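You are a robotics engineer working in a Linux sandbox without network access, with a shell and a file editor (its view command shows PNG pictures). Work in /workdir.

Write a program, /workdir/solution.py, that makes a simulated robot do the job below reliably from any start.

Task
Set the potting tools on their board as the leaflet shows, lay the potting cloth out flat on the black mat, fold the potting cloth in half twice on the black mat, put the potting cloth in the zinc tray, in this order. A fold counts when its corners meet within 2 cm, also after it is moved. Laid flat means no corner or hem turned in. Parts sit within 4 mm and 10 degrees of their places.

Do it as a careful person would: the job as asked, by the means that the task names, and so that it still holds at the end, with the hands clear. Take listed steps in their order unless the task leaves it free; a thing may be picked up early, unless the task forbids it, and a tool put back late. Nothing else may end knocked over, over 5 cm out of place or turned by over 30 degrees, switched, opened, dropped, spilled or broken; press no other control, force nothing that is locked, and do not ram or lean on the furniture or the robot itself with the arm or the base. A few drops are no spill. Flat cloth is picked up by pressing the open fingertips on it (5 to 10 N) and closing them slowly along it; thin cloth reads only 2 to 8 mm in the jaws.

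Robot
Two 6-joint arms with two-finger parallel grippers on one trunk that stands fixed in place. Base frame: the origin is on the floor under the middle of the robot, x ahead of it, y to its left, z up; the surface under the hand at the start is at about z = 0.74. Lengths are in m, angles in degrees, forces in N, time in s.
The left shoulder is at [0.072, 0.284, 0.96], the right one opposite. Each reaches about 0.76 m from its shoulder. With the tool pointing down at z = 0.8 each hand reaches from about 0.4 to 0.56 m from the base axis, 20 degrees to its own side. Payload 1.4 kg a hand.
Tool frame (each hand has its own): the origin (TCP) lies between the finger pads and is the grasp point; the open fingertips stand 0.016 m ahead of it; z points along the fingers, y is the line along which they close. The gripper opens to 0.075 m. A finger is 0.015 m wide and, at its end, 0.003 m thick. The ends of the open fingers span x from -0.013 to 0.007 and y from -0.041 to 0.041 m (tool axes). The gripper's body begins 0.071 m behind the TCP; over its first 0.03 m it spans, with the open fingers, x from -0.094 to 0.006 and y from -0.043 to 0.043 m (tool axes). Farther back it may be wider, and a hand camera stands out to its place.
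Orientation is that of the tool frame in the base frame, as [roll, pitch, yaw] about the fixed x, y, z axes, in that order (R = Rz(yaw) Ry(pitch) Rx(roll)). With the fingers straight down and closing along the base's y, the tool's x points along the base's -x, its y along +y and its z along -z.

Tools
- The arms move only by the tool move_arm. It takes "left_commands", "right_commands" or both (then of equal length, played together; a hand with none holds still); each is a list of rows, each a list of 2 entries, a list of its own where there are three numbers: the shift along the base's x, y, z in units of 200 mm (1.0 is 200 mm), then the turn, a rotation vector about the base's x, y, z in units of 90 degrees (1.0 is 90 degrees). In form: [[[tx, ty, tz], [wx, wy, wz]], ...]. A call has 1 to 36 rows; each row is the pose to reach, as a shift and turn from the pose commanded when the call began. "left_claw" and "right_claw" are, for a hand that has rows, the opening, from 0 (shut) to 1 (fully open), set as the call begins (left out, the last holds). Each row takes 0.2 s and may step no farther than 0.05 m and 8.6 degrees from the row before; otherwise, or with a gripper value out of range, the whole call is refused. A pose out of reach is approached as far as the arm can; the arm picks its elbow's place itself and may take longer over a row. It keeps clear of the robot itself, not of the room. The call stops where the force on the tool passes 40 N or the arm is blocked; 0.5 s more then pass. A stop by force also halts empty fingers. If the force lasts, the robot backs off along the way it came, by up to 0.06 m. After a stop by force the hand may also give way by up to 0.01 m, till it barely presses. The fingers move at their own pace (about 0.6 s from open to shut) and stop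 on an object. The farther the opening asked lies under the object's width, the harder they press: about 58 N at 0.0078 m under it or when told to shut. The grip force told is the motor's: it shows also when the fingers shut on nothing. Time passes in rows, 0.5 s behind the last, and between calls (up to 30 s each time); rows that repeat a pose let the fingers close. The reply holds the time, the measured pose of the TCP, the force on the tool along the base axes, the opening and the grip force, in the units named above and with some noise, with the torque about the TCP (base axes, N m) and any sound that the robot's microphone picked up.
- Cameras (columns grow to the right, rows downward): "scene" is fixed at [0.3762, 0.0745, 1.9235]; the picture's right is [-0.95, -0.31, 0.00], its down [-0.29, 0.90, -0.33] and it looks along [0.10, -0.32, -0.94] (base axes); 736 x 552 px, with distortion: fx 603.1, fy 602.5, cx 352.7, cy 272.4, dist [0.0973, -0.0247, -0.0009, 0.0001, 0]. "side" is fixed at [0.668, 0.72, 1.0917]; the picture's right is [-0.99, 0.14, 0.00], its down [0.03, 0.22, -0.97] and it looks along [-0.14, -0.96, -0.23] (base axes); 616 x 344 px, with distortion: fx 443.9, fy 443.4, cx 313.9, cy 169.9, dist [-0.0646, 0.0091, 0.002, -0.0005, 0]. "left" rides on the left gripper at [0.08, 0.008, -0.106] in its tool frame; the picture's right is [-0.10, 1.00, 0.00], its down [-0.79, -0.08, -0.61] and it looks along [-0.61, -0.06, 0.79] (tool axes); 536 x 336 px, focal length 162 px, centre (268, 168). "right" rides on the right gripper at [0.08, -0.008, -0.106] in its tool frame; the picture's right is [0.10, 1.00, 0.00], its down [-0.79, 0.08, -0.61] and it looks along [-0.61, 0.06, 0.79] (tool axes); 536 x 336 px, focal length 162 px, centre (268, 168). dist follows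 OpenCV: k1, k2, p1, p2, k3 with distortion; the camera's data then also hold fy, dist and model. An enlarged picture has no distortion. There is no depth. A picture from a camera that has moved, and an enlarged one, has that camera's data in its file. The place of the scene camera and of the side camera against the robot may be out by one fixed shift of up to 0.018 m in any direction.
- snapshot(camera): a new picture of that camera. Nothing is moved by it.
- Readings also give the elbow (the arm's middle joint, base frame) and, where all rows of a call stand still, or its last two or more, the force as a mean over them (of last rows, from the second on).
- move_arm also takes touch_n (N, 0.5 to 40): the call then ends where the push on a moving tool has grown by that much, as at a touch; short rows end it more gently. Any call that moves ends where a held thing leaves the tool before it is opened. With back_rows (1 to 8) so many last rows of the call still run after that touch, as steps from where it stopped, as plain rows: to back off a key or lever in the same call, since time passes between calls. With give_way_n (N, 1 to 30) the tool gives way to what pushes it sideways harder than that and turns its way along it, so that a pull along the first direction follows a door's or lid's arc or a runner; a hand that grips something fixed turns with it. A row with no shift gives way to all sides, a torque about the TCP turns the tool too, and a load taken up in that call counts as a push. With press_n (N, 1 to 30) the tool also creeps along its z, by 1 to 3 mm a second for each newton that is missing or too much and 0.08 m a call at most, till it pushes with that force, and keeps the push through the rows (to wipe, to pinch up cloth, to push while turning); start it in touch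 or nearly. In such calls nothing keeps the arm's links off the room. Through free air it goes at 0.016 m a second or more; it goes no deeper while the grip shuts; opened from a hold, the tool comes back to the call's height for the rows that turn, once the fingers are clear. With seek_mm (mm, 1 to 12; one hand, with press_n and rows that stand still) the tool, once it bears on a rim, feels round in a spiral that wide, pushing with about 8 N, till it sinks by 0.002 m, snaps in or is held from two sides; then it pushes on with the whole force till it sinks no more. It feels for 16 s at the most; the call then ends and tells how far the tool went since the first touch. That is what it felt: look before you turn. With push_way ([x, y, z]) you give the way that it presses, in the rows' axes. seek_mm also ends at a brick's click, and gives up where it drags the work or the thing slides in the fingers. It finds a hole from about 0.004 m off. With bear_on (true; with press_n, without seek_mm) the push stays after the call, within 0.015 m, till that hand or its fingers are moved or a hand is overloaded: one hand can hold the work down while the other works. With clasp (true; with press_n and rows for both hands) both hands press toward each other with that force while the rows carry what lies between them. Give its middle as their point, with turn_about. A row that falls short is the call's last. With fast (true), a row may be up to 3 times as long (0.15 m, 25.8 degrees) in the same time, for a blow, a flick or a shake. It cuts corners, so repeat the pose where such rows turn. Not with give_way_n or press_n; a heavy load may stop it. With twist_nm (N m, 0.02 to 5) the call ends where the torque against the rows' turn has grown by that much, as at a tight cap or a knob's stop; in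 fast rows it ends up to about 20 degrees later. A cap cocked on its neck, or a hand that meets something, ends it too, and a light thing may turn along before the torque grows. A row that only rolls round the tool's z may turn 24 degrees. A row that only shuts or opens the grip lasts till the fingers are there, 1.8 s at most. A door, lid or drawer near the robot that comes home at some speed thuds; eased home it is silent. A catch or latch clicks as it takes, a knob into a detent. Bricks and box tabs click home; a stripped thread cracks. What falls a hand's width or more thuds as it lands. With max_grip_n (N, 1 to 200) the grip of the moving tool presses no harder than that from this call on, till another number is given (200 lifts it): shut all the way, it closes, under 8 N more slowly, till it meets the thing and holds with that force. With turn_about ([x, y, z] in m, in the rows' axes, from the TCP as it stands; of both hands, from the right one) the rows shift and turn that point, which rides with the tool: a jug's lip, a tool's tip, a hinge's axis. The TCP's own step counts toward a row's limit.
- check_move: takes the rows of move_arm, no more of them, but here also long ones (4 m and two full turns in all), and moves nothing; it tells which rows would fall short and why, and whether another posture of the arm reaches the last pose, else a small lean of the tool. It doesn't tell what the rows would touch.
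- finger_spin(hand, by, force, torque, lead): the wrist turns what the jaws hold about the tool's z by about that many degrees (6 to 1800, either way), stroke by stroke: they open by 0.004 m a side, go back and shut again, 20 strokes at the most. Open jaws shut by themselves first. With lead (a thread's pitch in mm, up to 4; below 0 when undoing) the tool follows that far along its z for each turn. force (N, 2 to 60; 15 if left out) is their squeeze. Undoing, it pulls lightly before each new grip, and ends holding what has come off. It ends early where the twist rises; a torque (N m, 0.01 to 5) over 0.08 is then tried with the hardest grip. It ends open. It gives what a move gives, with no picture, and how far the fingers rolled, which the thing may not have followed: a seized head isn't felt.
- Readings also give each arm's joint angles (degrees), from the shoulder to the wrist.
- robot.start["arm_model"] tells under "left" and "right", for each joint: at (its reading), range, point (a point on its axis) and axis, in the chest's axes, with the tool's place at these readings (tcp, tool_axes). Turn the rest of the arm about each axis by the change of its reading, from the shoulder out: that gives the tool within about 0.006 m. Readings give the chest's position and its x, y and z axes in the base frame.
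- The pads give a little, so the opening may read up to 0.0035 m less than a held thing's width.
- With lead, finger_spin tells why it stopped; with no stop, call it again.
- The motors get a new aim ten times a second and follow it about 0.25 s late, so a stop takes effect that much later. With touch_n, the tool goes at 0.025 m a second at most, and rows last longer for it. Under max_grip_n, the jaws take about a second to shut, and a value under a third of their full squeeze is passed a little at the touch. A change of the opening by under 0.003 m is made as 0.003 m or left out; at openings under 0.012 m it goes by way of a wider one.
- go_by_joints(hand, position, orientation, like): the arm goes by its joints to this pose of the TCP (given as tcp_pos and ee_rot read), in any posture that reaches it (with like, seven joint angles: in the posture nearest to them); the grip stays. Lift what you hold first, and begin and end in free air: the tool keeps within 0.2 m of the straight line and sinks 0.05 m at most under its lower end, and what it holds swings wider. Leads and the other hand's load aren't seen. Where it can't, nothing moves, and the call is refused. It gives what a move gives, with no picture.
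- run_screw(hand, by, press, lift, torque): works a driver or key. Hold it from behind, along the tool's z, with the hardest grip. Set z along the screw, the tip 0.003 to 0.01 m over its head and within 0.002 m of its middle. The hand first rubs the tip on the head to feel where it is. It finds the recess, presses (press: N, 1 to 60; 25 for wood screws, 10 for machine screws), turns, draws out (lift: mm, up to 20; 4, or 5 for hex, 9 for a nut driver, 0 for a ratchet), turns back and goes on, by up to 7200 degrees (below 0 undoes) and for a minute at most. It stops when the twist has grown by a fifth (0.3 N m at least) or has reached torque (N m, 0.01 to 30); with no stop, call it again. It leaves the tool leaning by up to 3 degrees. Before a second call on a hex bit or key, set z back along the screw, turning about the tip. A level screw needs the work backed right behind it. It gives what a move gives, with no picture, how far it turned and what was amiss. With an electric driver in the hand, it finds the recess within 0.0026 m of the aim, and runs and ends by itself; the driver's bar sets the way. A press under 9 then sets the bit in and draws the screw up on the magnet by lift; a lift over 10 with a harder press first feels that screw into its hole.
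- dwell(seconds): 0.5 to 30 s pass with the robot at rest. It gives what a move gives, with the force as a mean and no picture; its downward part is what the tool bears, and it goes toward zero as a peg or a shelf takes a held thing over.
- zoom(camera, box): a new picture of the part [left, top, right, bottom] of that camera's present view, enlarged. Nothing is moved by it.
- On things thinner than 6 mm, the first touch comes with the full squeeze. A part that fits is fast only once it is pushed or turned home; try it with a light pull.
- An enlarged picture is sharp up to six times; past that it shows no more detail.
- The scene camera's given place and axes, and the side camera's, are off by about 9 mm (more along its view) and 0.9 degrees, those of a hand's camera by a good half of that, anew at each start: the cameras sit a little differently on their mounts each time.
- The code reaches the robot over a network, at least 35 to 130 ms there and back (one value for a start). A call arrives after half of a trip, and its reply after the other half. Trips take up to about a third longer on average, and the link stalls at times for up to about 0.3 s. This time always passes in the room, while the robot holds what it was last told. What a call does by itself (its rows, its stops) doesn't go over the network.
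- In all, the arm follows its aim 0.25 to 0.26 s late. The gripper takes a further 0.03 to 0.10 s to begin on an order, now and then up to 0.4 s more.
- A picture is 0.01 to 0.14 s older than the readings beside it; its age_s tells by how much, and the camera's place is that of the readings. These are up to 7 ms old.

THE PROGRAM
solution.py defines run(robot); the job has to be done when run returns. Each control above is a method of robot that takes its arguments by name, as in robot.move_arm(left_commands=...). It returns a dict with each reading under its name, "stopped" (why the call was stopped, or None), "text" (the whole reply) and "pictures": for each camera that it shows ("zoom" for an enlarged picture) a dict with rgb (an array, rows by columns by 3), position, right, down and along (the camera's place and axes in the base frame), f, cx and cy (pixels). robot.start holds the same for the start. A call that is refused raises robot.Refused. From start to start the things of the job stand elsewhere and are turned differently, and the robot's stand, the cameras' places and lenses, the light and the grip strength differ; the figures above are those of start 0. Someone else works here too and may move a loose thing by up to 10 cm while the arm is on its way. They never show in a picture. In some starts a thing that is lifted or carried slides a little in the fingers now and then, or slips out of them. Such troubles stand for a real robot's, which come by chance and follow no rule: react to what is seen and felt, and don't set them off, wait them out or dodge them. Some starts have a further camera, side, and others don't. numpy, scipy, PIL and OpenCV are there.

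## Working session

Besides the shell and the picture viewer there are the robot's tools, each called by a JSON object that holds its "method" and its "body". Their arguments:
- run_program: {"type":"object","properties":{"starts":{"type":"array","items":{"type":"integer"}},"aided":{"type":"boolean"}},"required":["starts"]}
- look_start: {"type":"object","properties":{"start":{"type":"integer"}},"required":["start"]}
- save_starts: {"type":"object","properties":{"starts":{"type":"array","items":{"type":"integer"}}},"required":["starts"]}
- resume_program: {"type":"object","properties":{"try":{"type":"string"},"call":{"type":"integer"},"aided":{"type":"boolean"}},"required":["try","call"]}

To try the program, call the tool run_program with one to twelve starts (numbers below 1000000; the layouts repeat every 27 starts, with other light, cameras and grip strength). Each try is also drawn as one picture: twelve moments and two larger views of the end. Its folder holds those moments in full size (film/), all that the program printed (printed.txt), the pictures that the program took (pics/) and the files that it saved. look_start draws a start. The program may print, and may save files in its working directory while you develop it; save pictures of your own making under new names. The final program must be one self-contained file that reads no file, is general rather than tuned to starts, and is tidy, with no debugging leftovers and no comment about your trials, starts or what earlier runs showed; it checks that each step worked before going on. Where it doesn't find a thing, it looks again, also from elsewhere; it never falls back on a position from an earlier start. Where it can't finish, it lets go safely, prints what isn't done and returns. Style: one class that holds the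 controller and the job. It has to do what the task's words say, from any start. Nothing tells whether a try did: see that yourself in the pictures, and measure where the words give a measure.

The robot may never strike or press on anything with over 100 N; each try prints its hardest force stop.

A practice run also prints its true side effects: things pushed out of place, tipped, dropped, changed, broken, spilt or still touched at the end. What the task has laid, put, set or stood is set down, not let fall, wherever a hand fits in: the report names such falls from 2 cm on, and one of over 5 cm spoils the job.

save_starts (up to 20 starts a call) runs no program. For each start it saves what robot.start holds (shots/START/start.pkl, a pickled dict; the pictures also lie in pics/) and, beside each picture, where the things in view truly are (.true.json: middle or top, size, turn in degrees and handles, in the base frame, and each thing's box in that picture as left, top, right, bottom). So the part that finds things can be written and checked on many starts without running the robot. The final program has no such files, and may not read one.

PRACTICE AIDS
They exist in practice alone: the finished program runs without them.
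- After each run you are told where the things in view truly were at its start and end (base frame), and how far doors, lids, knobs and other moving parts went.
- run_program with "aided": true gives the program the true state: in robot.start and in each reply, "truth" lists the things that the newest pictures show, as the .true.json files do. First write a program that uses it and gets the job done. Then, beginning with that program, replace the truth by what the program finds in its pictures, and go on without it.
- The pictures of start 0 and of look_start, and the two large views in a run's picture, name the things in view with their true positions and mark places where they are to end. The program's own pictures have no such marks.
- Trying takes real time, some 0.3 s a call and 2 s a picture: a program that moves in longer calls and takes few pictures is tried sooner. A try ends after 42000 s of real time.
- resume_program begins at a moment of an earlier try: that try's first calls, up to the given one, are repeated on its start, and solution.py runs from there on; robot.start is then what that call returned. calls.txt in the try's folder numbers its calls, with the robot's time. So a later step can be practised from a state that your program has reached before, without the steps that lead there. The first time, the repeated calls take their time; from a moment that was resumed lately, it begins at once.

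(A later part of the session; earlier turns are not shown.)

```bash
cd /workdir && cat src/p_cloth.py
```

```text
    # ------------------------------------------------------------ handling the cloth

    def look_at_cloth(self, name="scene", near=None, half=0.36):
        """The cloth as a camera shows it round the mat or round a place, or None."""
        grid = lift_to(plan_points(self.mat[:2, 3] if near is None else near, half), MAT_Z + 0.002)
        cam = self.zoom_on(name, grid[::len(grid) - 1, ::len(grid) - 1].reshape(-1, 3))
        hidden = cam.covered.astype(np.uint8)
        paint_hull(hidden, cam, apply(self.board, box_corners([0, 0, -0.01], [*BOARD_HALF + 0.003, 0.011])))
        for part in [s for parts in self.item_solids().values() for s in parts]:
            paint_hull(hidden, cam, apply(part.T, box_corners([0, 0, 0], part.half + part.radius * np.array([1, 1, 0]))))
        pixels = project(cam, grid)
        tones, unknown = sample(cam.tones, pixels), (sample(hidden, pixels) > 0) | ~in_view(cam, pixels)
        unknown[[0, -1]] = unknown[:, [0, -1]] = True
        unknown |= apply(inverse(self.table_frame()), grid)[..., 0] < -MAT_HALF[0] - 0.012
        on_mat = (np.abs(apply(inverse(self.mat), grid)[..., :2]) < MAT_HALF).all(2)
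        bare = on_mat & ~unknown & (tones[..., 0] - tones[..., 1] < 0.13)
        if bare.sum() > 2000:
            tones[..., :2] -= np.median(tones[bare], 0)[:2] - 0.02
        view = cloth_view(grid[0, 0, :2], tones, unknown, near)
        if view: view.rgb = sample(cam.rgb, pixels); view.tones = tones; view.unk = unknown  # DEV
        return view

    def pinch_options(self, hand, point, along, gap, play=0.2, moves=(), height=MAT_Z):
        """Tool poses that set both fingertips on the mat, closing about along a heading, and can go on by these moves; and their costs."""
        options = [(off, hand_axes(along + off + side, lean)) for off in np.unique([-play, 0, play])
                   for side in (-math.pi / 2, math.pi / 2) for lean in np.radians(np.arange(-28, 41, 4))]
        T = tip_poses(np.array([R for _, R in options]), lift_to(point, height))
        slack, room = self.pose_quality(hand, T, gap, skip=("table", OTHER[hand]))
        for move in [pose(p=0.05 * UP), *moves]:
            slack = np.minimum(slack, self.angles_for(hand, move @ T)[1])
        return T, (3 * np.abs([off for off, _ in options]) + 4 * (1 + T[:, 2, 2]) + 4 * np.maximum(0.25 - slack, 0)
                   + 60 * np.maximum(0.025 - room, 0) + 50 * ((slack < 0.03) | (room < 0.006)))

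    def pinch_pose(self, hand, point, along, gap, play=0.2):
        T, cost = self.pinch_options(hand, point, along, gap, play)
        return T[cost.argmin()], float(cost.min())

    def pinch_pair(self, points, along, gap):
        """Poses for both hands to pinch at their points side by side, and their cost."""
        (A, a), (B, b) = (self.pinch_options(h, points[h], along, gap, 0.0) for h in HANDS)
        i, k = np.nonzero(a[:, None] + b < 50)
        if not len(i):
            return None, math.inf
        cost = a[i] + b[k] + 2 * crowding(self.arms_apart({"left": A[i], "right": B[k]}, gap))
        return {"left": A[i[cost.argmin()]], "right": B[k[cost.argmin()]]}, float(cost.min())

    def work_jaws(self, hands, gap, rows=1, **options):
        """Sets the opening while the arms keep their aim."""
        call = {}
        for h in hands:
            call[h + "_commands"], call[h + "_claw"] = [[[0, 0, 0], [0, 0, 0]]] * rows, min(1.0, gap / FULL_GAP)
        self.reading = self.robot.move_arm(**call, **options)
        for h in hands:
            self.aim_lost[h] = bool(self.aim_lost[h] or self.reading["stopped"] or "press_n" in options)

    def push(self, hands, force):
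        """Options of a move that keep the fingertips pressed straight down."""
        return {"press_n": force, "push_way": unit(sum(unit(give(h, self.motor_angles(h))[1]) for h in hands)).tolist()}

    def touch_down(self, poses, gap, force, within=0.01):
        """Sets the open fingertips of one or both hands on the cloth, this near their places along the closing line, and presses."""
        aims = dict(poses)
        for _ in range(3):
            self.follow({h: [shifted(T, 0.014 * UP)] for h, T in aims.items()}, 0.03)
            for h, T in aims.items():
                self.settle(h, shifted(T, 0.014 * UP), 0.0015, 2)
            self.follow({h: [shifted(T, 0.001 * UP)] for h, T in aims.items()}, 0.008, free=False, still=1)
            misses = {h: (self.tip(h) - apply(poses[h], FINGERTIP)) * [1, 1, 0] for h in aims}
            aims = {h: shifted(T, -0.7 * misses[h]) for h, T in aims.items() if abs(misses[h] @ T[:3, 1]) > within}
            if not aims:
                break
            log('   again', {h: np.round(misses[h] * 1e3, 1) for h in aims})  # DEV
        self.trail = [{h: self.tip(h) for h in poses}]  # DEV
        angles = {h: self.angles_for(h, shifted(self.where(h), np.clip(T[2, 3] - 0.001 - self.where(h)[2, 3], -0.004, 0) * UP))[0] for h, T in poses.items()}
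        self.play({h: [q + force * give(h, q)[0]] for h, q in angles.items()})
        self.work_jaws(poses, gap, 2, **self.push(poses, force))
        self.trail.append({h: self.tip(h) for h in poses})  # DEV

    def pinch(self, poses, gap, lift=0.025, within=0.01):
        """Presses the open fingertips on the cloth and shuts them slowly; tells whether they hold cloth."""
        self.touch_down(poses, gap, 7, within)
        for grip in (6, 25):
            self.work_jaws(poses, 0, max_grip_n=grip, **self.push(poses, 7))
        self.trail.append({h: self.tip(h) for h in poses})  # DEV
        self.follow({h: [shifted(self.where(h), lift * UP)] for h in poses}, 0.015)
        for h, T in poses.items(): log('   pinch', h, 'lean', round(np.degrees(np.arccos(-T[2, 2]))), self.gap(h), np.round((np.array([t[h] for t in self.trail]) - apply(T, FINGERTIP)) * 1e3).astype(int).tolist())  # DEV
        return all(map(self.holds_cloth, poses))

    def stroke(self, hand, T, by, gap, swing=0.0):
        """Presses the fingertips on the cloth and draws it along the mat, turning it as well."""
        self.travel(hand, shifted(T, 0.05 * UP), gap, still=0)
        self.touch_down({hand: T}, gap, 3)
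        start, by, count = self.where(hand), lift_to(by, 0.0), math.ceil(max(norm(by) / 0.01 + 0.4, abs(swing) / 0.07))
        parts = np.arange(1, count + 1) / count
        path = tip_poses(np.array([turn(s * swing * UP) @ start[:3, :3] for s in parts]), self.tip(hand) + np.outer(parts, by + STROKE_LAG * unit(by)))
        self.aim[hand] = self.motor_angles(hand)
        self.play({hand: list(self.angles_for(hand, path)[0])}, **self.push([hand], 3))
        self.trail.append({hand: self.tip(hand)})  # DEV
        self.follow({hand: [shifted(self.where(hand), 0.05 * UP)]}, 0.02, still=0)
        log('   stroke', hand, np.round(by * 1e3), round(np.degrees(swing)), np.round((np.array([t[hand] for t in self.trail]) - apply(T, FINGERTIP)) * 1e3).astype(int).tolist())  # DEV

    def holds_cloth(self, hand):
        return 0.001 < self.gap(hand) < 0.03

    def cloth_shift(self, hand, view, point):
        """How far the cloth round a point lies from where a view showed it, as a hand's camera sees it; None if it is not that cloth."""
        near = self.look_at_cloth(hand, point, 0.06)
        if near is None:
            return None
        known = (near.unknown == 0).astype(np.float32)
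        wider = plan_sample(view, view.red, plan_points(point, 0.075))
        scores = np.nan_to_num(cv2.matchTemplate(wider, near.red, cv2.TM_CCOEFF_NORMED, mask=known), posinf=0, neginf=0)
        scores = cv2.resize(scores, None, fx=4, fy=4, interpolation=cv2.INTER_CUBIC)
        shift = 0.015 - ((np.array(cv2.minMaxLoc(scores)[3]) + 0.5) / 4 - 0.5) * PLAN_STEP
        log('   shift', hand, np.round(shift * 1e3, 1), '%.2f' % scores.max(), 'known %.2f' % known.mean()); dev_near(self, near, view, point)  # DEV
        return shift if scores.max() > 0.6 and np.abs(shift).max() < 0.013 else None

    def let_go(self, hands, gap=0.04):
        self.work_jaws(hands, gap)
        self.follow({h: [shifted(self.where(h), 0.07 * UP)] for h in hands}, 0.025, still=0)

    def stretch(self, longest):
        """Draws the hands apart until the cloth between them is taut; gives the length that it has between them."""
        poses = {h: self.where(h) for h in HANDS}
        span = self.tip("left") - self.tip("right")
        wanted = reached = norm(span)
        while wanted < longest and wanted - reached < 0.02 and all(map(self.holds_cloth, HANDS)):
            wanted += 0.03
            self.follow({h: [shifted(poses[h], SIDE[h] * unit(span) * (wanted - norm(span)) / 2)] for h in HANDS}, 0.02, free=False)
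            reached = norm(self.tip("left") - self.tip("right"))
        log('   stretch %.3f -> %.3f %.3f' % (norm(span), wanted, reached), self.gap('left'), self.gap('right'))  # DEV
        return reached - 0.6 * (wanted - reached)

    # ------------------------------------------------------------ laying the cloth down

    def ground_costs(self):
        """A map of how unfit each place round the mat is for the cloth, and one of the room that a hand has there."""
        grid = box_grid(self.mat[:2, 3], (0.6, 0.6), 0.01, MAT_Z + 0.008)
        parts = self.furniture()
        tall = [s for group in self.item_solids().values() for s in group if s.half[2] > 0.015]

        def away(solids, z=0.0):
            return np.min([distance_to(s, grid + z * UP) for s in solids] + [np.ones(len(grid))], 0)

        def within(distance, margin):
            return np.clip(1 - distance / margin, 0, 1)

        off_mat, tray = distance_to(solid(self.mat, (*MAT_HALF, 0.1)), grid), [solid(self.tray, (*TRAY_HALF, TRAY_RIM))]
        platform = away([solid(pose(p=PLATFORM[0]), PLATFORM[1] + [0, 0, 0.1])])
        front = apply(inverse(self.table_frame()), grid)[:, 0] + MAT_HALF[0] + 0.012
        cost = (np.clip(off_mat / 0.015 + 0.5, 0, 1) + 8 * np.maximum(off_mat, 0) + 6 * within(away(tray), 0.015)
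                + 15 * within(away(parts["board"]), 0.02) + 15 * within(away(tall), 0.06) + 6 * within(platform, 0.02)
                + 6 * within(away(parts["leaflet"], 0.03), 0.02) + 4 * within(front, 0.01))
        room = np.min([away(tray + parts["board"]), away(tall) - 0.03, platform - 0.02, front + 0.01], 0)
        return NS(origin=grid[0, :2], cost=cost.reshape(121, 121), room=room.reshape(121, 121))

    def lay_options(self, hands, span, outline, drag):
        """Places to lay the cloth, best first. The hands end a span apart; outline(s) is the cloth's half width s behind them."""
        ground = self.ground_costs()

        behind, widths = np.array(outline).T
        s = np.linspace(behind[0], behind[-1], 13)
        shape = np.array([(-b, w * k) for b, w in zip(s, np.interp(s, behind, widths)) for k in np.linspace(-1, 1, 13)])
        trail = shape[-13:] - [drag, 0]
        middles = box_grid(self.mat[:2, 3], (0.15, 0.15), 0.01)[:, :2]
        options = []
        for way in heading(self.mat[:, 0]) + np.radians(np.arange(0, 360, 10)):
            m = direction(way)
            axes, fronts = np.array([m, across(m)]), middles + m * behind[-1] / 2
            common = (map_value(ground, ground.cost, fronts[:, None] + shape @ axes).mean(1)
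                      + 0.04 * map_value(ground, ground.cost, fronts[:, None] + trail @ axes).mean(1)
                      + 0.1 * np.linalg.norm(middles - self.mat[:2, 3], axis=1))
            for side in (1, -1) if len(hands) == 2 else (0,):
                if side * m[0] < -0.2:
                    continue
                cost, ends = common + 0.1 * (1 - side * m[0]) * abs(side), {}
                for h in hands:
                    ends[h] = fronts + side * SIDE[h] * across(m) * span / 2
                    last, first = (np.linalg.norm(p - SHOULDER[h][:2], axis=1) for p in (ends[h], ends[h] - m * behind[-1]))
                    cost = cost + (4 * np.maximum(last - 0.63, 0) + 20 * np.maximum(last - 0.68, 0) + 6 * np.maximum(0.2 - last, 0)
                                   + 3 * np.maximum(first - 0.63, 0) + 20 * np.maximum(first - 0.72, 0) + 6 * np.maximum(0.19 - first, 0)
                                   + 12 * np.maximum(0.03 - map_value(ground, ground.room, ends[h]), 0))
                k = cost.argmin()
                options.append(NS(cost=float(cost[k]), way=m, side=side, ends={h: ends[h][k] for h in hands}))
        return sorted(options, key=lambda o: o.cost)

    def lay_route(self, end, way, length, drag, ground=MAT_Z):
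        """Where a hand goes to trail hanging cloth of this length onto the ground and to end at a place."""
        steps = [(-length - drag - 0.015, length + 0.035), (-length - drag, length - 0.02), (-length + 0.02, length - 0.04),
                 (-0.025, 0.025), (0.0, 0.005)]
        return [np.r_[end + s * way, ground + z] for s, z in steps]

    def lay_down(self, options, length, grips):
        """Takes the hanging cloth to the first place that the arms can serve and lays it there; gives that place."""
        starts = {h: self.where(h) for h in grips}
        for option, drag in [(o, d) for o in options[:4] for d in (0.07, 0.035, 0.0)] + [(o, 0.0) for o in options[4:12]]:
            routes = {h: self.lay_route(option.ends[h], option.way, length, drag) for h in grips}
            if any(distance_to(solid(pose(p=PLATFORM[0]), PLATFORM[1] + [0, 0, 1]), r[0]) < 0.025 for r in routes.values()):
                continue
            axes = {h: [turn([0, 0, heading(-option.way) - grips[h].inward]) @ grips[h].axes] * 5 for h in grips}
            plans, cost = self.plan_routes(starts, routes, axes)
            if cost < 50:
                log('   lay', 'way %.0f' % np.degrees(heading(option.way)), 'cost %.2f %.1f' % (option.cost, cost), 'drag', drag, 'len %.2f' % length, list(option.ends.values()))  # DEV
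                self.follow(plans, 0.03, free=False)
                return option
        return None

    # ------------------------------------------------------------ spreading the cloth

    def choose_grips(self, view, trailing, rng, noise):
        """The two points of the outline that are most worth holding, each with its hand."""
        def worth(c):
            out = c.tip - view.middle
            return (c.own + 0.25 * np.clip((2.0 - c.angle) / 0.5, 0, 1) + 1.5 * norm(out) + rng.normal(0, noise)
                    + (0.3 * np.clip(unit(out) @ trailing, -0.5, 0.5) if trailing is not None else 0))

        rated = [(worth(c), c) for c in view.corners]
        pairs = []
        for (worth_a, a), (worth_b, b) in itertools.permutations(rated, 2):
            span = a.tip - b.tip
            length = norm(span)
            score = worth_a + worth_b - 8 * max(0.2 - length, 0) - 0.35 * (1 - span[1] / length)
            if view.share > 0.35:
                score += 0.6 * (0.28 < length < 0.41 and hem_between(view, a, b)) - 1.2 * (length > 0.42)
            if span[1] > -0.3 * length and length > 0.1:
                pairs.append((score, {"left": a, "right": b}))
        best = None
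        for score, pair in sorted(pairs, key=lambda p: -p[0])[:10]:
            if best is not None and score < best[0]:
                break
            grips = {h: self.corner_grip(h, view, pair[h], pair[OTHER[h]].tip) for h in HANDS}
            score -= sum(0.15 * g.effort + 8 * max(g.cost - 0.04, 0) for g in grips.values())
            if max(g.effort for g in grips.values()) < 50 and (best is None or score > best[0]):
                if self.arms_apart({h: grips[h].pose[None] for h in HANDS}, PINCH_GAP).min() > 0.025:
                    best = (score, grips)

    def corner_grip(self, hand, view, corner, toward):
        """A pinch at a corner that closes along the hem leading toward another place."""
        other = unit(toward - corner.tip)
        along = max(corner.sides, key=lambda s: s @ other) if corner.angle > 1.1 else unit(sum(corner.sides))
        best = None
        for k, way in enumerate([along, unit(sum(corner.sides)), across(along)]):
            grip = grip_by_corner(view, corner, heading(way), PINCH_GAP, 0.0 if corner.own > 0.5 and k != 1 else 0.5)
            grip.pose, grip.effort = self.pinch_pose(hand, grip.point, grip.along, PINCH_GAP)
            grip.effort += 1.5 * k
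            best = grip if best is None or grip.effort < best.effort else best
            if best.effort < 1.5:
                break
        best.corner, best.toward, best.axes = corner, toward, best.pose[:3, :3]
        return best

    def take_corner(self, hand, grip):
        """Looks at a corner once more and pinches it; gives the grip that holds, or None."""
        for attempt in range(3):
            view = self.look_at_cloth("scene", grip.corner.tip, 0.12)
            seen = [c for c in (view.corners if view else []) if norm(c.tip - grip.corner.tip) < 0.045]
            if not seen:
                self.travel(hand, shifted(grip.pose, 0.1 * UP), PINCH_GAP)
                view = self.look_at_cloth(hand, grip.corner.tip, 0.1)
                seen = [c for c in (view.corners if view else []) if norm(c.tip - grip.corner.tip) < 0.045]
                log('   hand cam', hand, len(seen))  # DEV
            if seen:
                corner = min(seen, key=lambda c: norm(c.tip - grip.corner.tip) - 0.015 * c.own)
                again = self.corner_grip(hand, view, corner, grip.toward)
                log('   moved', hand, np.round((again.point - grip.point) * 1e3), 'own %.1f' % corner.own)  # DEV
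                grip = again if again.effort < 50 else grip
            inside = unit(sum(grip.corner.sides))
            T = shifted(grip.pose, np.r_[0.006 * attempt * inside, 0])
            self.travel(hand, shifted(T, 0.07 * UP), PINCH_GAP + 0.005 * attempt, still=0)
            if self.pinch({hand: T}, PINCH_GAP + 0.005 * attempt):
                return grip
            self.let_go([hand], PINCH_GAP)
        return None

    def single_grip(self, view, rng):
        """A pinch for one hand at some place of the outline that it can reach."""
        marks = [NS(tip=p, sides=(unit(view.middle - p),) * 2, angle=0.0, own=0.0) for p in view.outline[rng.integers(len(view.outline), size=6)]]
        grips = [(h, self.corner_grip(h, view, c, view.middle)) for c in view.corners + marks for h in HANDS]
        hand, grip = min(grips, key=lambda g: 0.15 * g[1].effort - g[1].corner.own + rng.normal(0, 0.4))
        return {hand: grip} if grip.effort < 50 else None

    def lay_from_one_hand(self, hand, grip):
        """Draws the cloth over the mat with the one hand that holds it."""
        grip.inward = heading(self.mat[:2, 3] - self.tip(hand)[:2])
        self.carry({hand: [np.r_[(self.tip(hand)[:2] + self.mat[:2, 3]) / 2, max(self.tip(hand)[2], MAT_Z + 0.25)]]})
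        return self.lay_down(self.lay_options([hand], 0.0, [(0.0, 0.03), (0.34, 0.14)], 0.07), 0.36, {hand: grip})

    def lay_from_both_hands(self, view, held):
        """Lifts the cloth, draws it taut and lays it down, if it can with the side that lay up still up."""
        span, middle = held["left"].point - held["right"].point, (held["left"].point + held["right"].point) / 2
        body = (view.middle - middle) @ across(unit(span))
        width = norm(self.tip("left") - self.tip("right"))
        first = self.lay_options(HANDS, 0.28, [(-0.01, 0.185), (0.35, 0.185)], 0.07)[0]
        line = first.ends["left"] - first.ends["right"]
        over = (first.ends["left"] + first.ends["right"]) / 2 - 0.18 * first.way
        up = {h: np.r_[self.tip(h)[:2] + 0.3 * (view.middle - middle), MAT_Z + 0.16] for h in HANDS}
        high = {h: np.r_[over + SIDE[h] * unit(line) * max(width, min(width + 0.04, 0.2)) / 2, MAT_Z + 0.41] for h in HANDS}
        swing = turn([0, 0, wrap(heading(line) - heading(span))])
        if not self.carry({h: [up[h], high[h]] for h in HANDS}, {h: [held[h].axes, swing @ held[h].axes] for h in HANDS}):
            log('   NO LIFT')  # DEV
            return None
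        width = self.stretch(0.47)
        if not all(map(self.holds_cloth, HANDS)):
            return None
        dev_hang(self)  # DEV
        length = float(np.interp(width, [0.15, 0.25, 0.33, 0.40], [0.42, 0.355, 0.35, 0.27]))
        outline = [(-0.012, max(width / 2 + 0.04, 0.15)), (length, np.interp(width, [0.32, 0.38], [0.185, 0.02]))]
        options = sorted(self.lay_options(HANDS, width, outline, 0.07), key=lambda o: o.cost + 0.6 * (o.side * body < -0.05))
        log('   flip', round(body, 3), options[0].side)  # DEV
        for side in (options[0].side, -options[0].side):
            for h in HANDS:
                held[h].inward = heading(span) + side * math.pi / 2
            laid = self.lay_down([o for o in options if o.side == side], length, held)
            if laid:
                return laid
        return None

    def put_down(self, gap=0.04):
        """Brings whatever cloth the hands still hold down to the mat, and lets go."""
        hands = [h for h in HANDS if self.gap(h) < 0.03 and np.abs(self.motor_angles(h) - PARKED).max() > 0.1]
        for _ in range(3):
            high = [h for h in hands if self.holds_cloth(h) and self.tip(h)[2] > MAT_Z + 0.03]
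            if high:
                inward = self.mat[:2, 3] - np.mean([self.tip(h)[:2] for h in high], 0)
                log('   put down', high)  # DEV
                any(self.carry({h: [np.r_[self.tip(h)[:2] + s * inward, MAT_Z + 0.015]] for h in high}, free=False) for s in (0.7, 1.0, 0.3, 0.0))
        if hands:
            self.let_go(hands, gap)

    def spread_once(self, view, grips):
        """Takes the cloth by two corners, or by one, and lays it down anew; gives the way that its free side trails."""
        held = {}
        for hand in sorted(grips, key=lambda h: -grips[h].corner.own):
            grip = self.take_corner(hand, grips[hand])
            if grip is not None:
                held[hand] = grip
                if len(held) == 1:
                    self.carry({hand: [self.tip(hand) + np.r_[0.02 * unit(grip.toward - grip.point), 0]]}, still=0)
        laid = self.lay_from_both_hands(view, held) if len(held) == 2 else None
        holding = [h for h in held if self.holds_cloth(h)]
        if len(holding) == 1 and (self.tip(holding[0])[2] > MAT_Z + 0.08 or view.share < 0.5 or len(grips) == 1):
            self.work_jaws([OTHER[holding[0]]], PINCH_GAP)
            self.park([OTHER[holding[0]]])
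            laid = self.lay_from_one_hand(holding[0], held[holding[0]])
        self.put_down()
        return laid and -laid.way

    # ------------------------------------------------------------ smoothing the cloth

    def cloth_in_sight(self):
        """The cloth, wherever it lies on the table, as the scene camera shows it or else a hand's; or None."""
        self.park()
        self.track_furniture(self.picture("scene"))
        looks = [("scene", middle) for middle in (None, *apply(self.table_frame(), [[0, 0.4, 0], [0, -0.4, 0]])[:, :2])]
        for camera, middle in itertools.chain(looks, ((hand, None) for hand in self.lookouts())):
            view = self.look_at_cloth(camera, middle)
            if view is not None and view.share > 0.08:
                return view
        return None

    def best_square(self, corners):
        """The corners of the nearest good place on the mat for the outspread cloth."""
        ground, middle = self.ground_costs(), corners.mean(0)
        yaw = heading(sum(direction(heading(c - middle) - k * math.pi / 2) for k, c in enumerate(corners)))
        middles, options = box_grid(self.mat[:2, 3], (0.08, 0.08), 0.008)[:, :2], []
        for swing in np.radians(np.arange(-44, 45, 4)):
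            cost = (8 * self.footprint_costs(ground, middles, direction(yaw + swing + math.pi / 4), (CLOTH_SIDE / 2 + 0.01,) * 2)
                    + np.linalg.norm(middles - middle, axis=1) + 0.2 * abs(swing) + 4 * np.maximum(middles[:, 0] - 0.5, 0))
            options.append((cost.min(), middles[cost.argmin()], yaw + swing))
        _, middle, yaw = min(options, key=lambda o: o[0])
        return np.array([middle + CLOTH_SIDE / math.sqrt(2) * direction(yaw + k * math.pi / 2) for k in range(4)])

    def draw_cloth(self, point, by, swing=0.0, gap=STROKE_GAP, height=MAT_Z):
        """Strokes the cloth from a point by a shift and a turn, with the hand that is best for it; tells whether one could."""
        options, moves = [], [flat_pose(*point + s * by, 0.0, s * swing) @ pose(p=-lift_to(point, 0.0)) for s in (0.5, 1.0)]
        for hand, off in itertools.product(HANDS, (0.0, 0.4, -0.4, 0.8, -0.8, 1.2, -1.2)):
            T, cost = self.pinch_options(hand, point, heading(point - SHOULDER[hand][:2]) + math.pi / 2 + off, gap, 0.0, moves, height)
            _, room = self.pose_quality(hand, np.array(moves) @ T[cost.argmin()], gap, ("table", OTHER[hand]))
            options.append((cost.min() + 0.1 * abs(off) + norm(point - SHOULDER[hand][:2]) + 50 * (room.min() < 0.006), hand, T[cost.argmin()]))
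        cost, hand, T = min(options, key=lambda o: o[0])
        if cost < 50:
            self.stroke(hand, T, by, gap, swing)
        return cost < 50

    def smooth(self, view):
        """Strokes the cloth outward at its corners until it lies square on the mat; gives the last view and whether it does."""
        worn, least = np.zeros(4), []
        for _ in range(14):
            state = squareness(view)
            goal = self.best_square(state.corners)
            order = np.argsort([heading(turn(-heading(self.mat[:, 0]) * UP)[:2, :2] @ (c - state.middle)) for c in state.corners])
            astray = np.linalg.norm(goal - state.corners, axis=1).max()
            dev_smooth(self, view, state, astray)  # DEV
            least.append(min(least[-1:] + [max(state.flaw, 0.4 * astray)]))
            if least[-1] < FLAT_FLAW and max(state.flaw, 0.4 * astray) < FLAT_FLAW:
                return view, True
            if view.share < 0.8 or (len(least) > 5 and least[-1] > least[-6] - 0.002):
                break
            out = np.array([unit(c - goal.mean(0)) for c in goal])
            hidden = np.maximum(state.missing, np.maximum(state.notches, np.roll(state.notches, 1)))
            short = np.maximum(state.short, 0)
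            need = (np.roll(hidden, 2) + 0.5 * hidden + 0.4 * np.maximum(state.slack, 0) + 0.3 * (short + np.roll(short, 1))
                    + 0.5 * ((goal - state.corners) * out).sum(1))
            for k in np.argsort(-(need + 0.01) * 0.45 ** worn[np.argsort(order)]):
                by = goal[k] - state.corners[k] + out[k] * min(0.008 + 1.5 * hidden[k - 2], 0.05)
                outward = float(np.clip(by @ out[k], 0.016, 0.08))
                by = outward * out[k] + np.clip(by @ across(out[k]), -outward, outward) * across(out[k])
                point = state.corners[k] - out[k] * (0.036 + state.missing[k])
                if self.draw_cloth(point, by):
                    worn = 0.7 * worn + (order == k)
                    break
            view = self.cloth_in_sight()
            if view is None:
                break
        return view, view is not None and squareness(view).flaw < 1.4 * FLAT_FLAW

    def lay_flat(self):
        """Lays the cloth out until it lies flat on the mat; gives the view of it, or None."""
        rng, trailing, failed, self.heap = np.random.default_rng(int(self.reading["clock"])), None, 0, []
        for _ in range(14):
            view = self.cloth_in_sight()
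            if view is not None and view.share > 0.85 and squareness(view).flaw < 0.07:
                view, flat = self.smooth(view)
                if flat:
                    return view
            if view is None:
                continue
            grips = (failed < 3 and self.choose_grips(view, trailing, rng, 0.05 + 0.15 * failed)) or self.single_grip(view, rng)
            dev_round(self, view, grips)  # DEV
            trailing = self.spread_once(view, grips) if grips else None
            failed = (failed + 1) % 4 if trailing is None else 0
        return None
```

```bash
cd /workdir && cat src/q_fold.py src/r_job.py src/h_plan.py
```

```text
    # ------------------------------------------------------------ folding

    def footprint_costs(self, ground, middles, u, half):
        """How unfit the mat is for a rectangle of cloth at these middles, with its first half size along u."""
        shape = box_grid((0, 0), half, 0.02)[:, :2] @ np.array([u, across(u)])
        return map_value(ground, ground.cost, np.asarray(middles)[..., None, :] + shape).mean(-1)

    def crease_grips(self, view, corners, sides, insets):
        """The ways for two hands to pinch a crease that runs from the middle of one of these sides to the opposite one."""
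        halves, grips = (corners + np.roll(corners, -1, 0)) / 2, []
        for k in sides:
            u = unit(halves[k] - halves[k - 2])
            left, right = inset_point(view, halves[k], -u, insets[k]), inset_point(view, halves[k - 2], u, insets[k - 2])
            poses, cost = self.pinch_pair({"left": left, "right": right}, heading(across(u)), FOLD_GAP)
            grips.append(NS(u=u, middle=(left + right) / 2, reach=norm(left - right) / 2, poses=poses, cost=cost))
        return [grip for grip in grips if grip.cost < 50]

    def fold_places(self, grips, sequel):
        """Where cloth that hangs from its crease may be laid, best first; sequel(way) rates the way that the crease comes to face."""
        ground, middles, places = self.ground_costs(), box_grid(self.mat[:2, 3], (0.14, 0.14), 0.014)[:, :2], []
        for grip, side in itertools.product(grips, (1, -1)):
            way = side * across(grip.u)
            cost = (grip.cost + sequel(way) + 8 * self.footprint_costs(ground, middles, grip.u, (grip.reach + HEM_INSET + 0.01, HALF_SIDE / 2 + 0.015))
                    + 0.1 * map_value(ground, ground.cost, middles - way * (HALF_SIDE / 2 + FOLD_DRAG)) + np.linalg.norm(middles - grip.middle, axis=1))
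            for h in HANDS:
                end = middles + SIDE[h] * grip.u * grip.reach + way * (HALF_SIDE / 2 - RIDGE)
                last, first = (np.linalg.norm(p - SHOULDER[h][:2], axis=1) for p in (end, end - way * (HALF_SIDE + FOLD_DRAG)))
                cost = cost + (8 * np.maximum(last - 0.5, 0) + 8 * np.maximum(first - 0.6, 0) + 8 * np.maximum(0.26 - np.minimum(last, first), 0)
                               + 15 * np.maximum(0.06 - map_value(ground, ground.room, end), 0))
            places += [NS(cost=float(cost[k]), grip=grip, way=way, middle=middles[k]) for k in np.argsort(cost)[[0, 8, 30, 80]]]
        return sorted(places, key=lambda place: place.cost)

    def plan_folds(self, grips, tilt, sequel):
        """Ways to lift the cloth by its crease and lay it down, the fingers at last tilted toward it; best first."""
        found = []
        for place in self.fold_places(grips, sequel):
            grip = place.grip
            lay = [lift_to(place.middle + place.way * (HALF_SIDE / 2 - RIDGE - back), MAT_Z + height + 0.003 * tilt) for back, height in FOLD_ROUTE]
            route = np.array([lift_to(grip.middle, MAT_Z + HALF_SIDE + 0.032), *lay])
            tilts = [np.eye(3)] * (len(route) - 2) + [turn(tilt * lift_to(across(place.way), 0.0))] * 2
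            place.plans, effort = self.plan_routes(grip.poses, {h: route + lift_to(SIDE[h] * grip.reach * grip.u, 0.0) for h in HANDS},
                                                   {h: [R @ grip.poses[h][:3, :3] for R in tilts] for h in HANDS}, creased=True)
            place.parts = (grip.cost, place.cost, effort)  # DEV
            place.cost += 0.2 * effort
            found += [place] if effort < 50 else []
            if len(found) == 6:
                break
        return sorted(found, key=lambda place: place.cost)

    def to_tray(self):
        return unit(self.tray[:2, 3] - self.mat[:2, 3])

    def first_folds(self, view):
        return self.plan_folds(self.crease_grips(view, squareness(view).corners, range(4), [HEM_INSET] * 4), FOLD_TILT, lambda way: -0.2 * way @ self.to_tray())

    def second_folds(self, view, strip):
        return self.plan_folds(self.crease_grips(view, strip.corners, (0, 2), STRIP_INSETS), 0.0, lambda way: -0.3 * unit(way + strip.facing) @ self.to_tray())

    def strip_places(self, strip):
        """The strip's present place and the best place on the mat for its second fold, each with its cost."""
        ground, middles = self.ground_costs(), np.vstack([strip.middle, box_grid(self.mat[:2, 3], (0.14, 0.14), 0.014)[:, :2]])
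        reach, places = np.max([np.linalg.norm(middles - SHOULDER[h][:2], axis=1) for h in HANDS], 0), []
        for swing in np.radians(np.roll(np.arange(-120, 121, 10), -12)):
            facing = direction(heading(strip.facing) + swing)
            cost = (6 * self.footprint_costs(ground, middles, facing, (HALF_SIDE / 2 + 0.01, HALF_SIDE + 0.01)) + 0.25 * abs(swing)
                    + 2 * np.linalg.norm(middles - strip.middle, axis=1) - 0.3 * facing @ self.to_tray() + 5 * np.maximum(reach - 0.46, 0))
            for k in [0] * (not places) + list(np.argsort(cost)[[0, 5, 15]]):
                span = (HALF_SIDE / 2 - HEM_INSET - 0.004 * bool(places)) * facing
                grip = min(self.pinch_pair({"left": middles[k] + s * span, "right": middles[k] - s * span}, heading(across(facing)), FOLD_GAP)[1] for s in (1, -1))
                places.append(NS(cost=cost[k] + grip, middle=middles[k], swing=swing, grip=grip))
        return places[0], min(places[1:], key=lambda place: place.cost)

    def steer_strip(self, strip, place):
        """Draws the strip by the corner, and in the way, that bring it nearest to a place."""
        ground, options, length = self.ground_costs(), [], across(strip.facing)
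        for corner, angle, run in itertools.product(strip.corners, np.radians(range(0, 101, 20)), (0.025, 0.05, 0.09, 0.13)):
            out, aside = (u * np.sign(u @ (corner - strip.middle)) for u in (length, strip.facing))
            point, by = corner - 0.028 * (out + aside), run * (math.cos(angle) * out + math.sin(angle) * aside)
            corners, swing = towed(strip.corners, point, by)
            lying = self.footprint_costs(ground, corners.mean(0), direction(heading(length) + swing), (HALF_SIDE, HALF_SIDE / 2))
            cramped = max(0.03 - map_value(ground, ground.room, point + by), 0) + 0.01 * map_value(ground, ground.cost, np.array([point, point + by])).sum()
            options.append((0.3 * abs(place.swing - swing) + norm(place.middle - corners.mean(0)) + 0.15 * lying + 3 * cramped + 0.1 * run, point, by, swing))
        return any(self.draw_cloth(*option[1:]) for option in sorted(options, key=lambda o: o[0])[:25])

    def arrange_strip(self, closed):
        """Turns and straightens the strip until both hands can take it across its middle; gives the view and the strip, or None."""
        for attempt in range(14):
            view = self.cloth_in_sight()
            strip = view and oblong(view, closed)
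            if not strip or not 0.4 < view.share < 0.56:
                return None
            closed, short, (here, best) = strip.facing, CLOTH_SIDE - strip.sides[[0, 2]], self.strip_places(strip)
            flaw = max(*short, *strip.ragged[[0, 2]], 0.7 * strip.skew)
            dev_strip(self, view, strip, flaw, here, best)  # DEV
            if attempt == 13 and flaw < 0.02:
                return view, strip
            if flaw < 0.035 and (here.grip > best.grip + 1.2 or here.cost > best.cost + 0.5 + 0.15 * attempt):
                self.steer_strip(strip, best)
            elif flaw > 0.008 + 0.0004 * attempt:
                k = 2 * int(short.argmax())
                ends = sorted(((k, k + 1), (k + 1, k)), key=lambda e: (strip.corners[e[0]] - strip.corners[e[1]]) @ (strip.middle - best.middle))
                any(self.draw_cloth(strip.corners[i] + 0.04 * unit(strip.middle - strip.corners[i]) + 0.01 * unit(strip.corners[3 - i] - strip.corners[i]),
                                    (0.015 + flaw) * unit(strip.corners[i] - strip.corners[other])) for i, other in ends)
            else:
                return view, strip
        return None

    def fold(self, view, places):
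        """Pinches the crease with both hands, lifts the cloth and lays it at the first passable place; gives that place, or None."""
        for place in places:
            poses = place.grip.poses
            for hand, T in poses.items():
                if norm(self.where(hand) - shifted(T, 0.06 * UP)) > 0.1:
                    self.travel(hand, shifted(T, 0.06 * UP), FOLD_GAP, still=2)
            if self.passable({h: [T, *place.plans[h]] for h, T in poses.items()}):
                break
        else:
            return None
        dev_place(self, place)  # DEV
        shifts = {h: self.cloth_shift(h, view, apply(T, FINGERTIP)[:2]) for h, T in poses.items()}
        if any(shift is None for shift in shifts.values()):
            return None
        held = self.pinch({h: shifted(T, lift_to(shifts[h], 0.0)) for h, T in poses.items()}, FOLD_GAP, 0.012, 0.003)
        dev_ridge(self, view, place, shifts)  # DEV
        if not held:
            self.let_go(HANDS, FOLD_GAP)
            return None
        self.follow(place.plans, 0.03, free=False)
        dev_laid(self)  # DEV
        self.release_crease(HANDS)
        return place

    def release_crease(self, hands):
        """Opens a little and draws the fingers back off the crease."""
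        if max(self.tip(h)[2] for h in hands) > MAT_Z + 0.03:
            return self.put_down()
        self.work_jaws(hands, 0.016)
        back = {h: shifted(self.where(h), 0.004 * UP - 0.035 * self.where(h)[:3, 2]) for h in hands}
        return self.follow({h: [T, shifted(T, 0.05 * UP)] for h, T in back.items()}, 0.02, still=0)

    def fold_once(self):
        """Lays the cloth out flat and folds it in half; gives the way that the crease faces, or None."""
        for _ in range(4):
            view = self.lay_flat()
            if view is None:
                break
            dev_stage(self, 'flat')  # DEV
            place = self.fold(view, self.first_folds(view))
            if place:
                return place.way
        return None

    def fold_again(self, closed):
        """Folds the strip, whose crease faces this way, in half; gives the ways that both creases face, or None."""
        dev_stage(self, 'fold1', closed)  # DEV
        for _ in range(3):
            view, strip = self.arrange_strip(closed) or (None, None)
            if strip is None:
                break
            dev_stage(self, 'strip', strip.facing)  # DEV
            closed, place = strip.facing, self.fold(view, self.second_folds(view, strip))
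            if place:
                return closed, place.way
        return None

    # ------------------------------------------------------------ taking the folded cloth to the tray

    def aim_packet(self, creases):
        """Turns the folded cloth until its closed corner points at the tray; gives its view and outline, or None if it is not folded."""
        for attempt in range(5):
            view = self.cloth_in_sight()
            if view is None or not 0.19 < view.share < 0.32:
                return None
            packet = oblong(view, creases[1])
            packet.creases = across(packet.facing) * np.sign(across(packet.facing) @ creases[0]), packet.facing
            swing = wrap(heading(self.tray[:2, 3] - packet.middle) - heading(sum(packet.creases)))
            dev_packet(self, view, packet, swing)  # DEV
            if abs(swing) < 0.3 or attempt == 4:
                break
            swing = next((s for s in np.clip(swing, -1.4, 1.4) * np.array([1, 0.6, 0.3]) if self.draw_cloth(packet.middle, np.zeros(2), s, 0.06)), 0.0)
            creases = [direction(heading(way) + swing) for way in packet.creases]
        return view, packet

    def plan_tow(self, point, along, by):
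        """How one hand takes the folded cloth by its crease at a point and tows it, low, over the rim into the tray."""
        route = [*lift_to([point + 0.04 * unit(by), point + by - 0.03 * unit(by)], MAT_Z + TOW_HEIGHT), lift_to(point + by, TRAY_Z + 0.009)]
        best = NS(cost=math.inf)
        for hand in HANDS:
            poses, costs = self.pinch_options(hand, point, along, TOW_GAP, 0.0, height=MAT_Z + 0.007)
            for half in np.split(np.arange(len(poses)), 2):
                k = half[costs[half].argmin()]
                if costs[k] < min(best.cost, 50):
                    plans, cost = self.plan_routes({hand: poses[k]}, {hand: route}, creased=True)
                    if cost < 50 and costs[k] + 0.2 * cost < best.cost:
                        best = NS(cost=costs[k] + 0.2 * cost, hand=hand, pose=poses[k], plans=plans)
        return best

    def tow(self, view, packet, aside, wary):
        """Takes the folded cloth this far from its closed corner and tows it into the tray; tells whether it was held."""
        k = int((packet.corners[1] - packet.corners[0]) @ packet.creases[0] > 0)
        apex, along, back = packet.corners[k], packet.corners[1 - k] - packet.corners[k], packet.corners[3 - k] - packet.corners[k]
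        point = apex + unit(back) * max(norm(back) - HALF_SIDE + RIDGE - 0.008, 0.003) + aside * unit(along)
        by = self.tray[:2, 3] - packet.middle
        plan = self.plan_tow(point, heading(across(along)), by + 0.015 * unit(by))
        log('   tow', plan.cost, plan.cost < 50 and plan.hand, 'size', packet.sides)  # DEV
        if plan.cost >= 50:
            return False
        hand = plan.hand
        self.travel(hand, shifted(plan.pose, 0.06 * UP), TOW_GAP, still=2)
        shift = self.cloth_shift(hand, view, point)
        if shift is None and wary:
            return False
        T = plan.pose if shift is None else shifted(plan.pose, lift_to(shift / 2, 0.0))
        for goal, step in ((shifted(T, 0.035 * UP), 0.02), (T, 0.012)):
            self.follow({hand: [goal]}, step)
            self.settle(hand, goal, 0.002, 2)
        self.work_jaws([hand], 0, 2, max_grip_n=25)
        log('   tow grip', self.gap(hand))  # DEV
        if not self.holds_cloth(hand):
            self.let_go([hand], TOW_GAP)
            return False
        self.follow(plan.plans, 0.025, free=False)
        dev_laid(self)  # DEV
        self.release_crease([hand])
        return True

    def settle_in_tray(self):
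        """Slides the folded cloth off the tray's rim, square into its middle; gives the view of it once it lies inside, or None."""
        for attempt in range(4):
            self.park()
            self.track_furniture(self.picture("scene"))
            view = self.look_at_cloth("scene", self.tray[:2, 3], 0.3)
            if view is None:
                break
            margin = (TRAY_HALF - np.abs(apply(inverse(self.tray), lift_to(view.outline, TRAY_Z))[:, :2])).min()
            dev_tray(self, view, margin)  # DEV
            if margin > (0.026, 0.016, 0.008, 0.004)[attempt]:
                return view
            packet = oblong(view, self.tray[:2, 0])
            if attempt == 3 or norm(packet.middle - self.tray[:2, 3]) > 0.11:
                break
            swing = 0.8 * wrap(heading(self.tray[:, 0]) - heading(packet.facing))
            self.draw_cloth(packet.middle, self.tray[:2, 3] - packet.middle, swing, 0.06, TRAY_Z + 0.002)
        return None

    def stow_cloth(self, creases):
        """Brings the folded cloth, whose creases face these ways, into the tray; tells whether it lies there and is still folded."""
        dev_stage(self, 'fold2', creases)  # DEV
        for attempt, aside in enumerate((0.03, 0.03, 0.045, 0.06, 0.03)):
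            view, packet = self.aim_packet(creases) or (None, None)
            if packet is None:
                break
            creases, view = packet.creases, self.tow(view, packet, aside, attempt < 1) and self.settle_in_tray()
            if view:
                return 0.19 < view.share < 0.32
        return False

    # ------------------------------------------------------------ the job

    def take_bearings(self):
        """Finds mat, board and tray and measures the arms against them; tells whether it found them."""
        self.park()
        if not any(self.survey() for _ in range(3)):
            return False
        self.calibrate()
        self.review()
        return True

    def fill_board(self):
        self.clear_board()
        return self.set_tools()

    def put_cloth_away(self):
        """Lays the cloth out, folds it twice and puts it in the tray; it begins anew where a step has not worked."""
        self.clear_tray()
        dev_stage(self, 'items')  # DEV
        for _ in range(4):
            closed = self.fold_once()
            creases = None if closed is None else self.fold_again(closed)
            if creases is not None and self.stow_cloth(creases):
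                return True
        return False

    def perform(self):
        """Takes the steps in their order until one fails; gives those that are not done."""
        steps = {"finding mat, board and tray": self.take_bearings, "setting the tools on their board": self.fill_board,
                 "laying out and folding the cloth and putting it in the tray": self.put_cloth_away}
        undone = list(itertools.dropwhile(lambda name: steps[name](), steps))
        if self.homes and not self.return_furniture():
            undone.append("putting board and tray back in their places")
        self.park()
        return undone

    # ------------------------------------------------------------ keeping clear

    def solids(self, skip=()):
        found = {"platform": [solid(pose(p=PLATFORM[0]), PLATFORM[1])]}
        found["table"] = [solid(pose(p=[0, 0, TABLE_Z - 0.1]), (3, 3, 0.1))]
        found.update(self.furniture(), **self.item_solids(), heap=self.heap)
        return [s for name, parts in found.items() if name not in skip for s in parts]

    def furniture(self):
        F = self.table_frame()
        rim = [solid(self.tray @ pose(p=[*(TRAY_HALF * side), 0]), (*np.where(side, 0.002, TRAY_HALF), TRAY_RIM))
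               for side in ((1, 0), (-1, 0), (0, 1), (0, -1))]
        return {"board": [solid(shifted(self.board, -UP * 0.02), (*BOARD_HALF, 0.02))], "tray": rim,
                "leaflet": [solid(F @ pose(turn([0, 0.55, 0]), [0.38, 0.335, 0.1]), (0.06, 0.25, 0.17))],
                "wall": [solid(F @ pose(p=[0.97, 0, 0]), (0.5, 3, 3))]}

    def item_solids(self):
        return {item.name: [solid(self.poses[item.name] @ s.T, s.half, s.radius) for s in item.solids] for item in KIT if item.name in self.poses}

    def clearance(self, hand, T, q, gap, skip=(), load=None):
        """Least distance of an arm, at true tool poses T with angles q, from the things round it and the other arm."""
        balls = hand_balls(gap) if load is None else np.vstack([hand_balls(gap), load])
        centres, solids = placed(T, balls[:, :3]), self.solids(skip)
        links, link_radii = arm_balls(hand, q)
        least = np.minimum(least_distance(solids, centres, balls[:, 3]), least_distance(solids, links, link_radii))
        if OTHER[hand] not in skip:
            other = OTHER[hand]
            theirs = hand_balls(self.gap(other))[::3]
            others, other_radii = arm_balls(other, self.motor_angles(other))
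            others = np.vstack([others, apply(self.where(other), theirs[:, :3]), SHOULDER[other], SHOULDER[other] - 0.06 * UP])
            other_radii = np.r_[other_radii, theirs[:, 3] + 0.01, 0.06, 0.06]
            mine, radii = np.concatenate([centres[:, ::3], links], 1), np.r_[balls[::3, 3] + 0.01, link_radii]
            for centre, radius in zip(others, other_radii):
                least = np.minimum(least, (np.linalg.norm(mine - centre, axis=2) - radii).min(1) - radius)
        foot = solid(pose(p=SHOULDER[hand] - 0.05 * UP), (0, 0, 0.1), 0.055)
        return np.minimum(least, least_distance([foot], centres, balls[:, 3]))

    def pose_quality(self, hand, T, gap, skip=(), load=None):
        """Joint slack and clearance for true tool poses; poses out of reach get no clearance."""
        q, slack = self.angles_for(hand, T)
        room, ok = np.full(len(T), -1.0), slack > 0.02
        if ok.any():
            room[ok] = self.clearance(hand, T[ok], q[ok], gap, skip, load)
        return slack, room

    def way_to(self, hand, goal, gap=0.0, load=None, skip=()):
        """Joint path to these motor angles, by way of a raised posture where the direct way is not clear."""
        start, width = self.motor_angles(hand), max(gap, self.gap(hand))

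        def room(route):
            q = np.concatenate([np.linspace(a, b, int(np.abs(b - a).max() / 0.04) + 2) for a, b in zip(route, route[1:])])
            T = np.array([true_pose(hand, self.errors[hand], x, 0.0) for x in q])
            clear = self.clearance(hand, T, q, width, skip, load)
            from_start, to_goal = (np.linalg.norm(T[:, :3, 3] - T[i, :3, 3], axis=1) for i in (0, -1))
            wanted = np.minimum(0.03, np.minimum(clear[0] - 0.004 + 0.1 * from_start, clear[-1] - 0.004 + 0.1 * to_goal))
            return (clear - wanted).min()

        def raised(q, by):
            return np.clip(q - by * np.array([0, 1.0, 0.2, -0.8, 0, 0]), JOINT_LOW + 0.05, JOINT_HIGH - 0.05)

        def folded(q):
            return np.r_[q[0], PARKED[1:4] - [0.25, 0, 0.25], PARKED[4], q[5]]

        routes = [[start, goal]] + [[start, raised((start + goal) / 2, by), goal] for by in (0.2, 0.45)]
        routes += [[start, raised(start, by), raised(goal, by), goal] for by in (0.2, 0.45)]
        routes += [[start, raised(start, 0.25), folded(start), folded(goal), raised(goal, 0.25), goal]]
        route = next((r for r in routes if room(r) >= 0), None) or max(routes, key=room)
        return [q for a, b in zip(route, route[1:]) for q in self.swing(hand, b, a)]

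    def travel(self, hand, T, gap=None, load=None, skip=(), **options):
        """Takes an arm clear of everything to a tool pose, setting its opening on the way."""
        path = self.way_to(hand, self.angles_for(hand, T)[0], gap or 0.0, load, skip)
        return self.play({hand: path}, None if gap is None else {hand: gap}, free=True, **options)

    def park(self, hands=HANDS):
        """Folds arms out to their sides, clear of the table and of the scene camera's view."""
        hands = [h for h in hands if np.abs(self.motor_angles(h) - PARKED).max() > 0.1]
        if hands:
            self.play({h: self.way_to(h, PARKED) if self.mat is not None else self.swing(h, PARKED) for h in hands}, free=True)

    def arms_apart(self, poses, gap=0.01):
        """Least distance between the two arms at these tool poses (n x 4 x 4 for each)."""
        balls, sets = hand_balls(gap)[::2], []
        for h in HANDS:
            links, radii = arm_balls(h, self.angles_for(h, poses[h])[0])
            sets.append(np.concatenate([placed(poses[h], balls[:, :3]), links], 1))
        radii, (a, b) = np.r_[balls[:, 3] + 0.004, radii], sets
        squares = (a ** 2).sum(2)[:, :, None] + (b ** 2).sum(2)[:, None] - 2 * a @ b.transpose(0, 2, 1)
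        return (np.sqrt(np.maximum(squares, 0)) - radii[:, None] - radii).min((1, 2))

    def tip(self, hand):
        return apply(self.where(hand), FINGERTIP)

    def plan_carry(self, hand, points, start, wishes, hinge=None, others=None):
        """Tool poses, near the wished axes, that lead the fingertips from a start pose through points; and their cost.

        A hinge is the tool axis that lies along a held crease; others are the other hand's poses at the same times."""
        last, body = self.angles_for(hand, start)[0][None], hand_balls(0.01)
        body, turns = body[body[:, 2] < -0.005], NEAR_TURNS if hinge is None else hinge_turns(hinge)
        totals, layers = np.zeros(1), []
        for i, (p, wish) in enumerate(zip(points, wishes)):
            if hinge is None:
                T = tip_poses(np.concatenate([wish @ turns, turn([0, 0, heading(p - SHOULDER[hand])]) @ STANCES]), p)
                cost = 0.7 * (2 - T[:, :3, 1] @ wish[:, 1] - T[:, :3, 2] @ wish[:, 2])
            else:
                T = tip_poses(wish @ turns, p)
                cost = 6 * (1 - T[:, :3, :3] @ hinge @ (wish @ hinge)) + (6 if i == len(points) - 1 else 0.5) * (1 - T[:, :3, 2] @ wish[:, 2])
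            q, slack = self.angles_for(hand, T)
            cost += 3 * np.maximum(0.2 - slack, 0)
            best = np.argsort(cost + 100 * (slack < 0.04))[:min(250, (slack >= 0.04).sum())]
            if not len(best):
                return None, math.inf
            T, q = T[best], q[best]
            room = self.clearance(hand, T, q, 0.01, skip=("table", OTHER[hand]))
            room = np.minimum(room, (placed(T, body[:, :3])[..., 2] - body[:, 3]).min(1) - MAT_Z + 0.018)
            cost = cost[best] + 60 * np.maximum(0.028 - room, 0) + 50 * (room < 0.008)
            if others is not None:
                cost += crowding(self.arms_apart({hand: T, OTHER[hand]: others[i][None]})) / 2
            steps = totals + 3 * (((q[:, None] - last) * [1, 1, 1, 1, 1, 0.6]) ** 2).sum(2)
            layers.append((T, steps.argmin(1)))
            totals, last = steps.min(1) + cost, q
        k, poses = totals.argmin(), []
        for T, back in layers[::-1]:
            poses.insert(0, T[k])
            k = back[k]
        return poses, float(totals.min())

    def follow(self, plans, step=0.03, **options):
        """Leads one or both hands through their poses in step with each other."""
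        last, paths = {h: self.where(h) for h in plans}, {h: [] for h in plans}
        for goals in zip(*plans.values()):
            goals = dict(zip(plans, goals))
            count = max(len(self.line(h, goals[h], step, last[h])) for h in plans)
            for h in plans:
                between = [blend(last[h], goals[h], (i + 1) / count) for i in range(count)]
                tips = np.linspace(apply(last[h], FINGERTIP), apply(goals[h], FINGERTIP), count + 1)[1:]
                paths[h] += list(self.angles_for(h, tip_poses(np.array(between)[:, :3, :3], tips))[0])
            last = goals
        return self.play(paths, **{"free": True, **options})

    def plan_routes(self, starts, routes, axes=None, creased=False):
        """Plans the fingertips' polylines from start poses; axes are the wished tool axes at their corners."""
        plans, costs, tasks = {}, {}, {}
        points, at = waypoints([[apply(starts[h], FINGERTIP), *routes[h]] for h in routes], 0.06)
        for h, p in zip(routes, points):
            marks = [pose(R) for R in [starts[h][:3, :3], *(axes[h] if axes else [starts[h][:3, :3]] * len(routes[h]))]]
            wishes = [blend(marks[math.ceil(s) - 1], marks[math.ceil(s)], s - math.ceil(s) + 1)[:3, :3] for s in at]
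            tasks[h] = (h, p, starts[h], wishes, unit(np.cross(starts[h][:3, 1], UP)) @ starts[h][:3, :3] if creased else None)
            plans[h], costs[h] = self.plan_carry(*tasks[h])
            if costs[h] >= 50:
                return plans, costs[h]
        if len(plans) == 2 and crowding(self.arms_apart({h: np.array(plans[h]) for h in HANDS})).any():
            for h in (*HANDS, HANDS[0]):
                plans[h], costs[h] = self.plan_carry(*tasks[h], plans[OTHER[h]])
        return plans, sum(costs.values())

    def carry(self, routes, axes=None, step=0.03, **options):
        """Leads the fingertips of one or both hands along polylines; returns False if there is no clear way."""
        plans, cost = self.plan_routes({h: self.where(h) for h in routes}, routes, axes)
        if cost < 50:
            self.follow(plans, step, **options)
        return cost < 50

    def passable(self, plans):
        """Whether the robot itself finds the hands' way through these poses clear of its body and of its other arm."""
        rows = {}
        for h, poses in plans.items():
            origin = tool_pose(h, self.aim[h])
            goals = [tool_pose(h, q) for q in self.angles_for(h, np.array(poses))[0]]
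            rows[h + "_commands"] = [(pose_change(origin, T) / ROW_UNITS[:, None]).tolist() for T in goals[:36]]
        try:
            return shortfall(self.robot.check_move(**rows)) < 0.004
        except self.robot.Refused:
            return True
```

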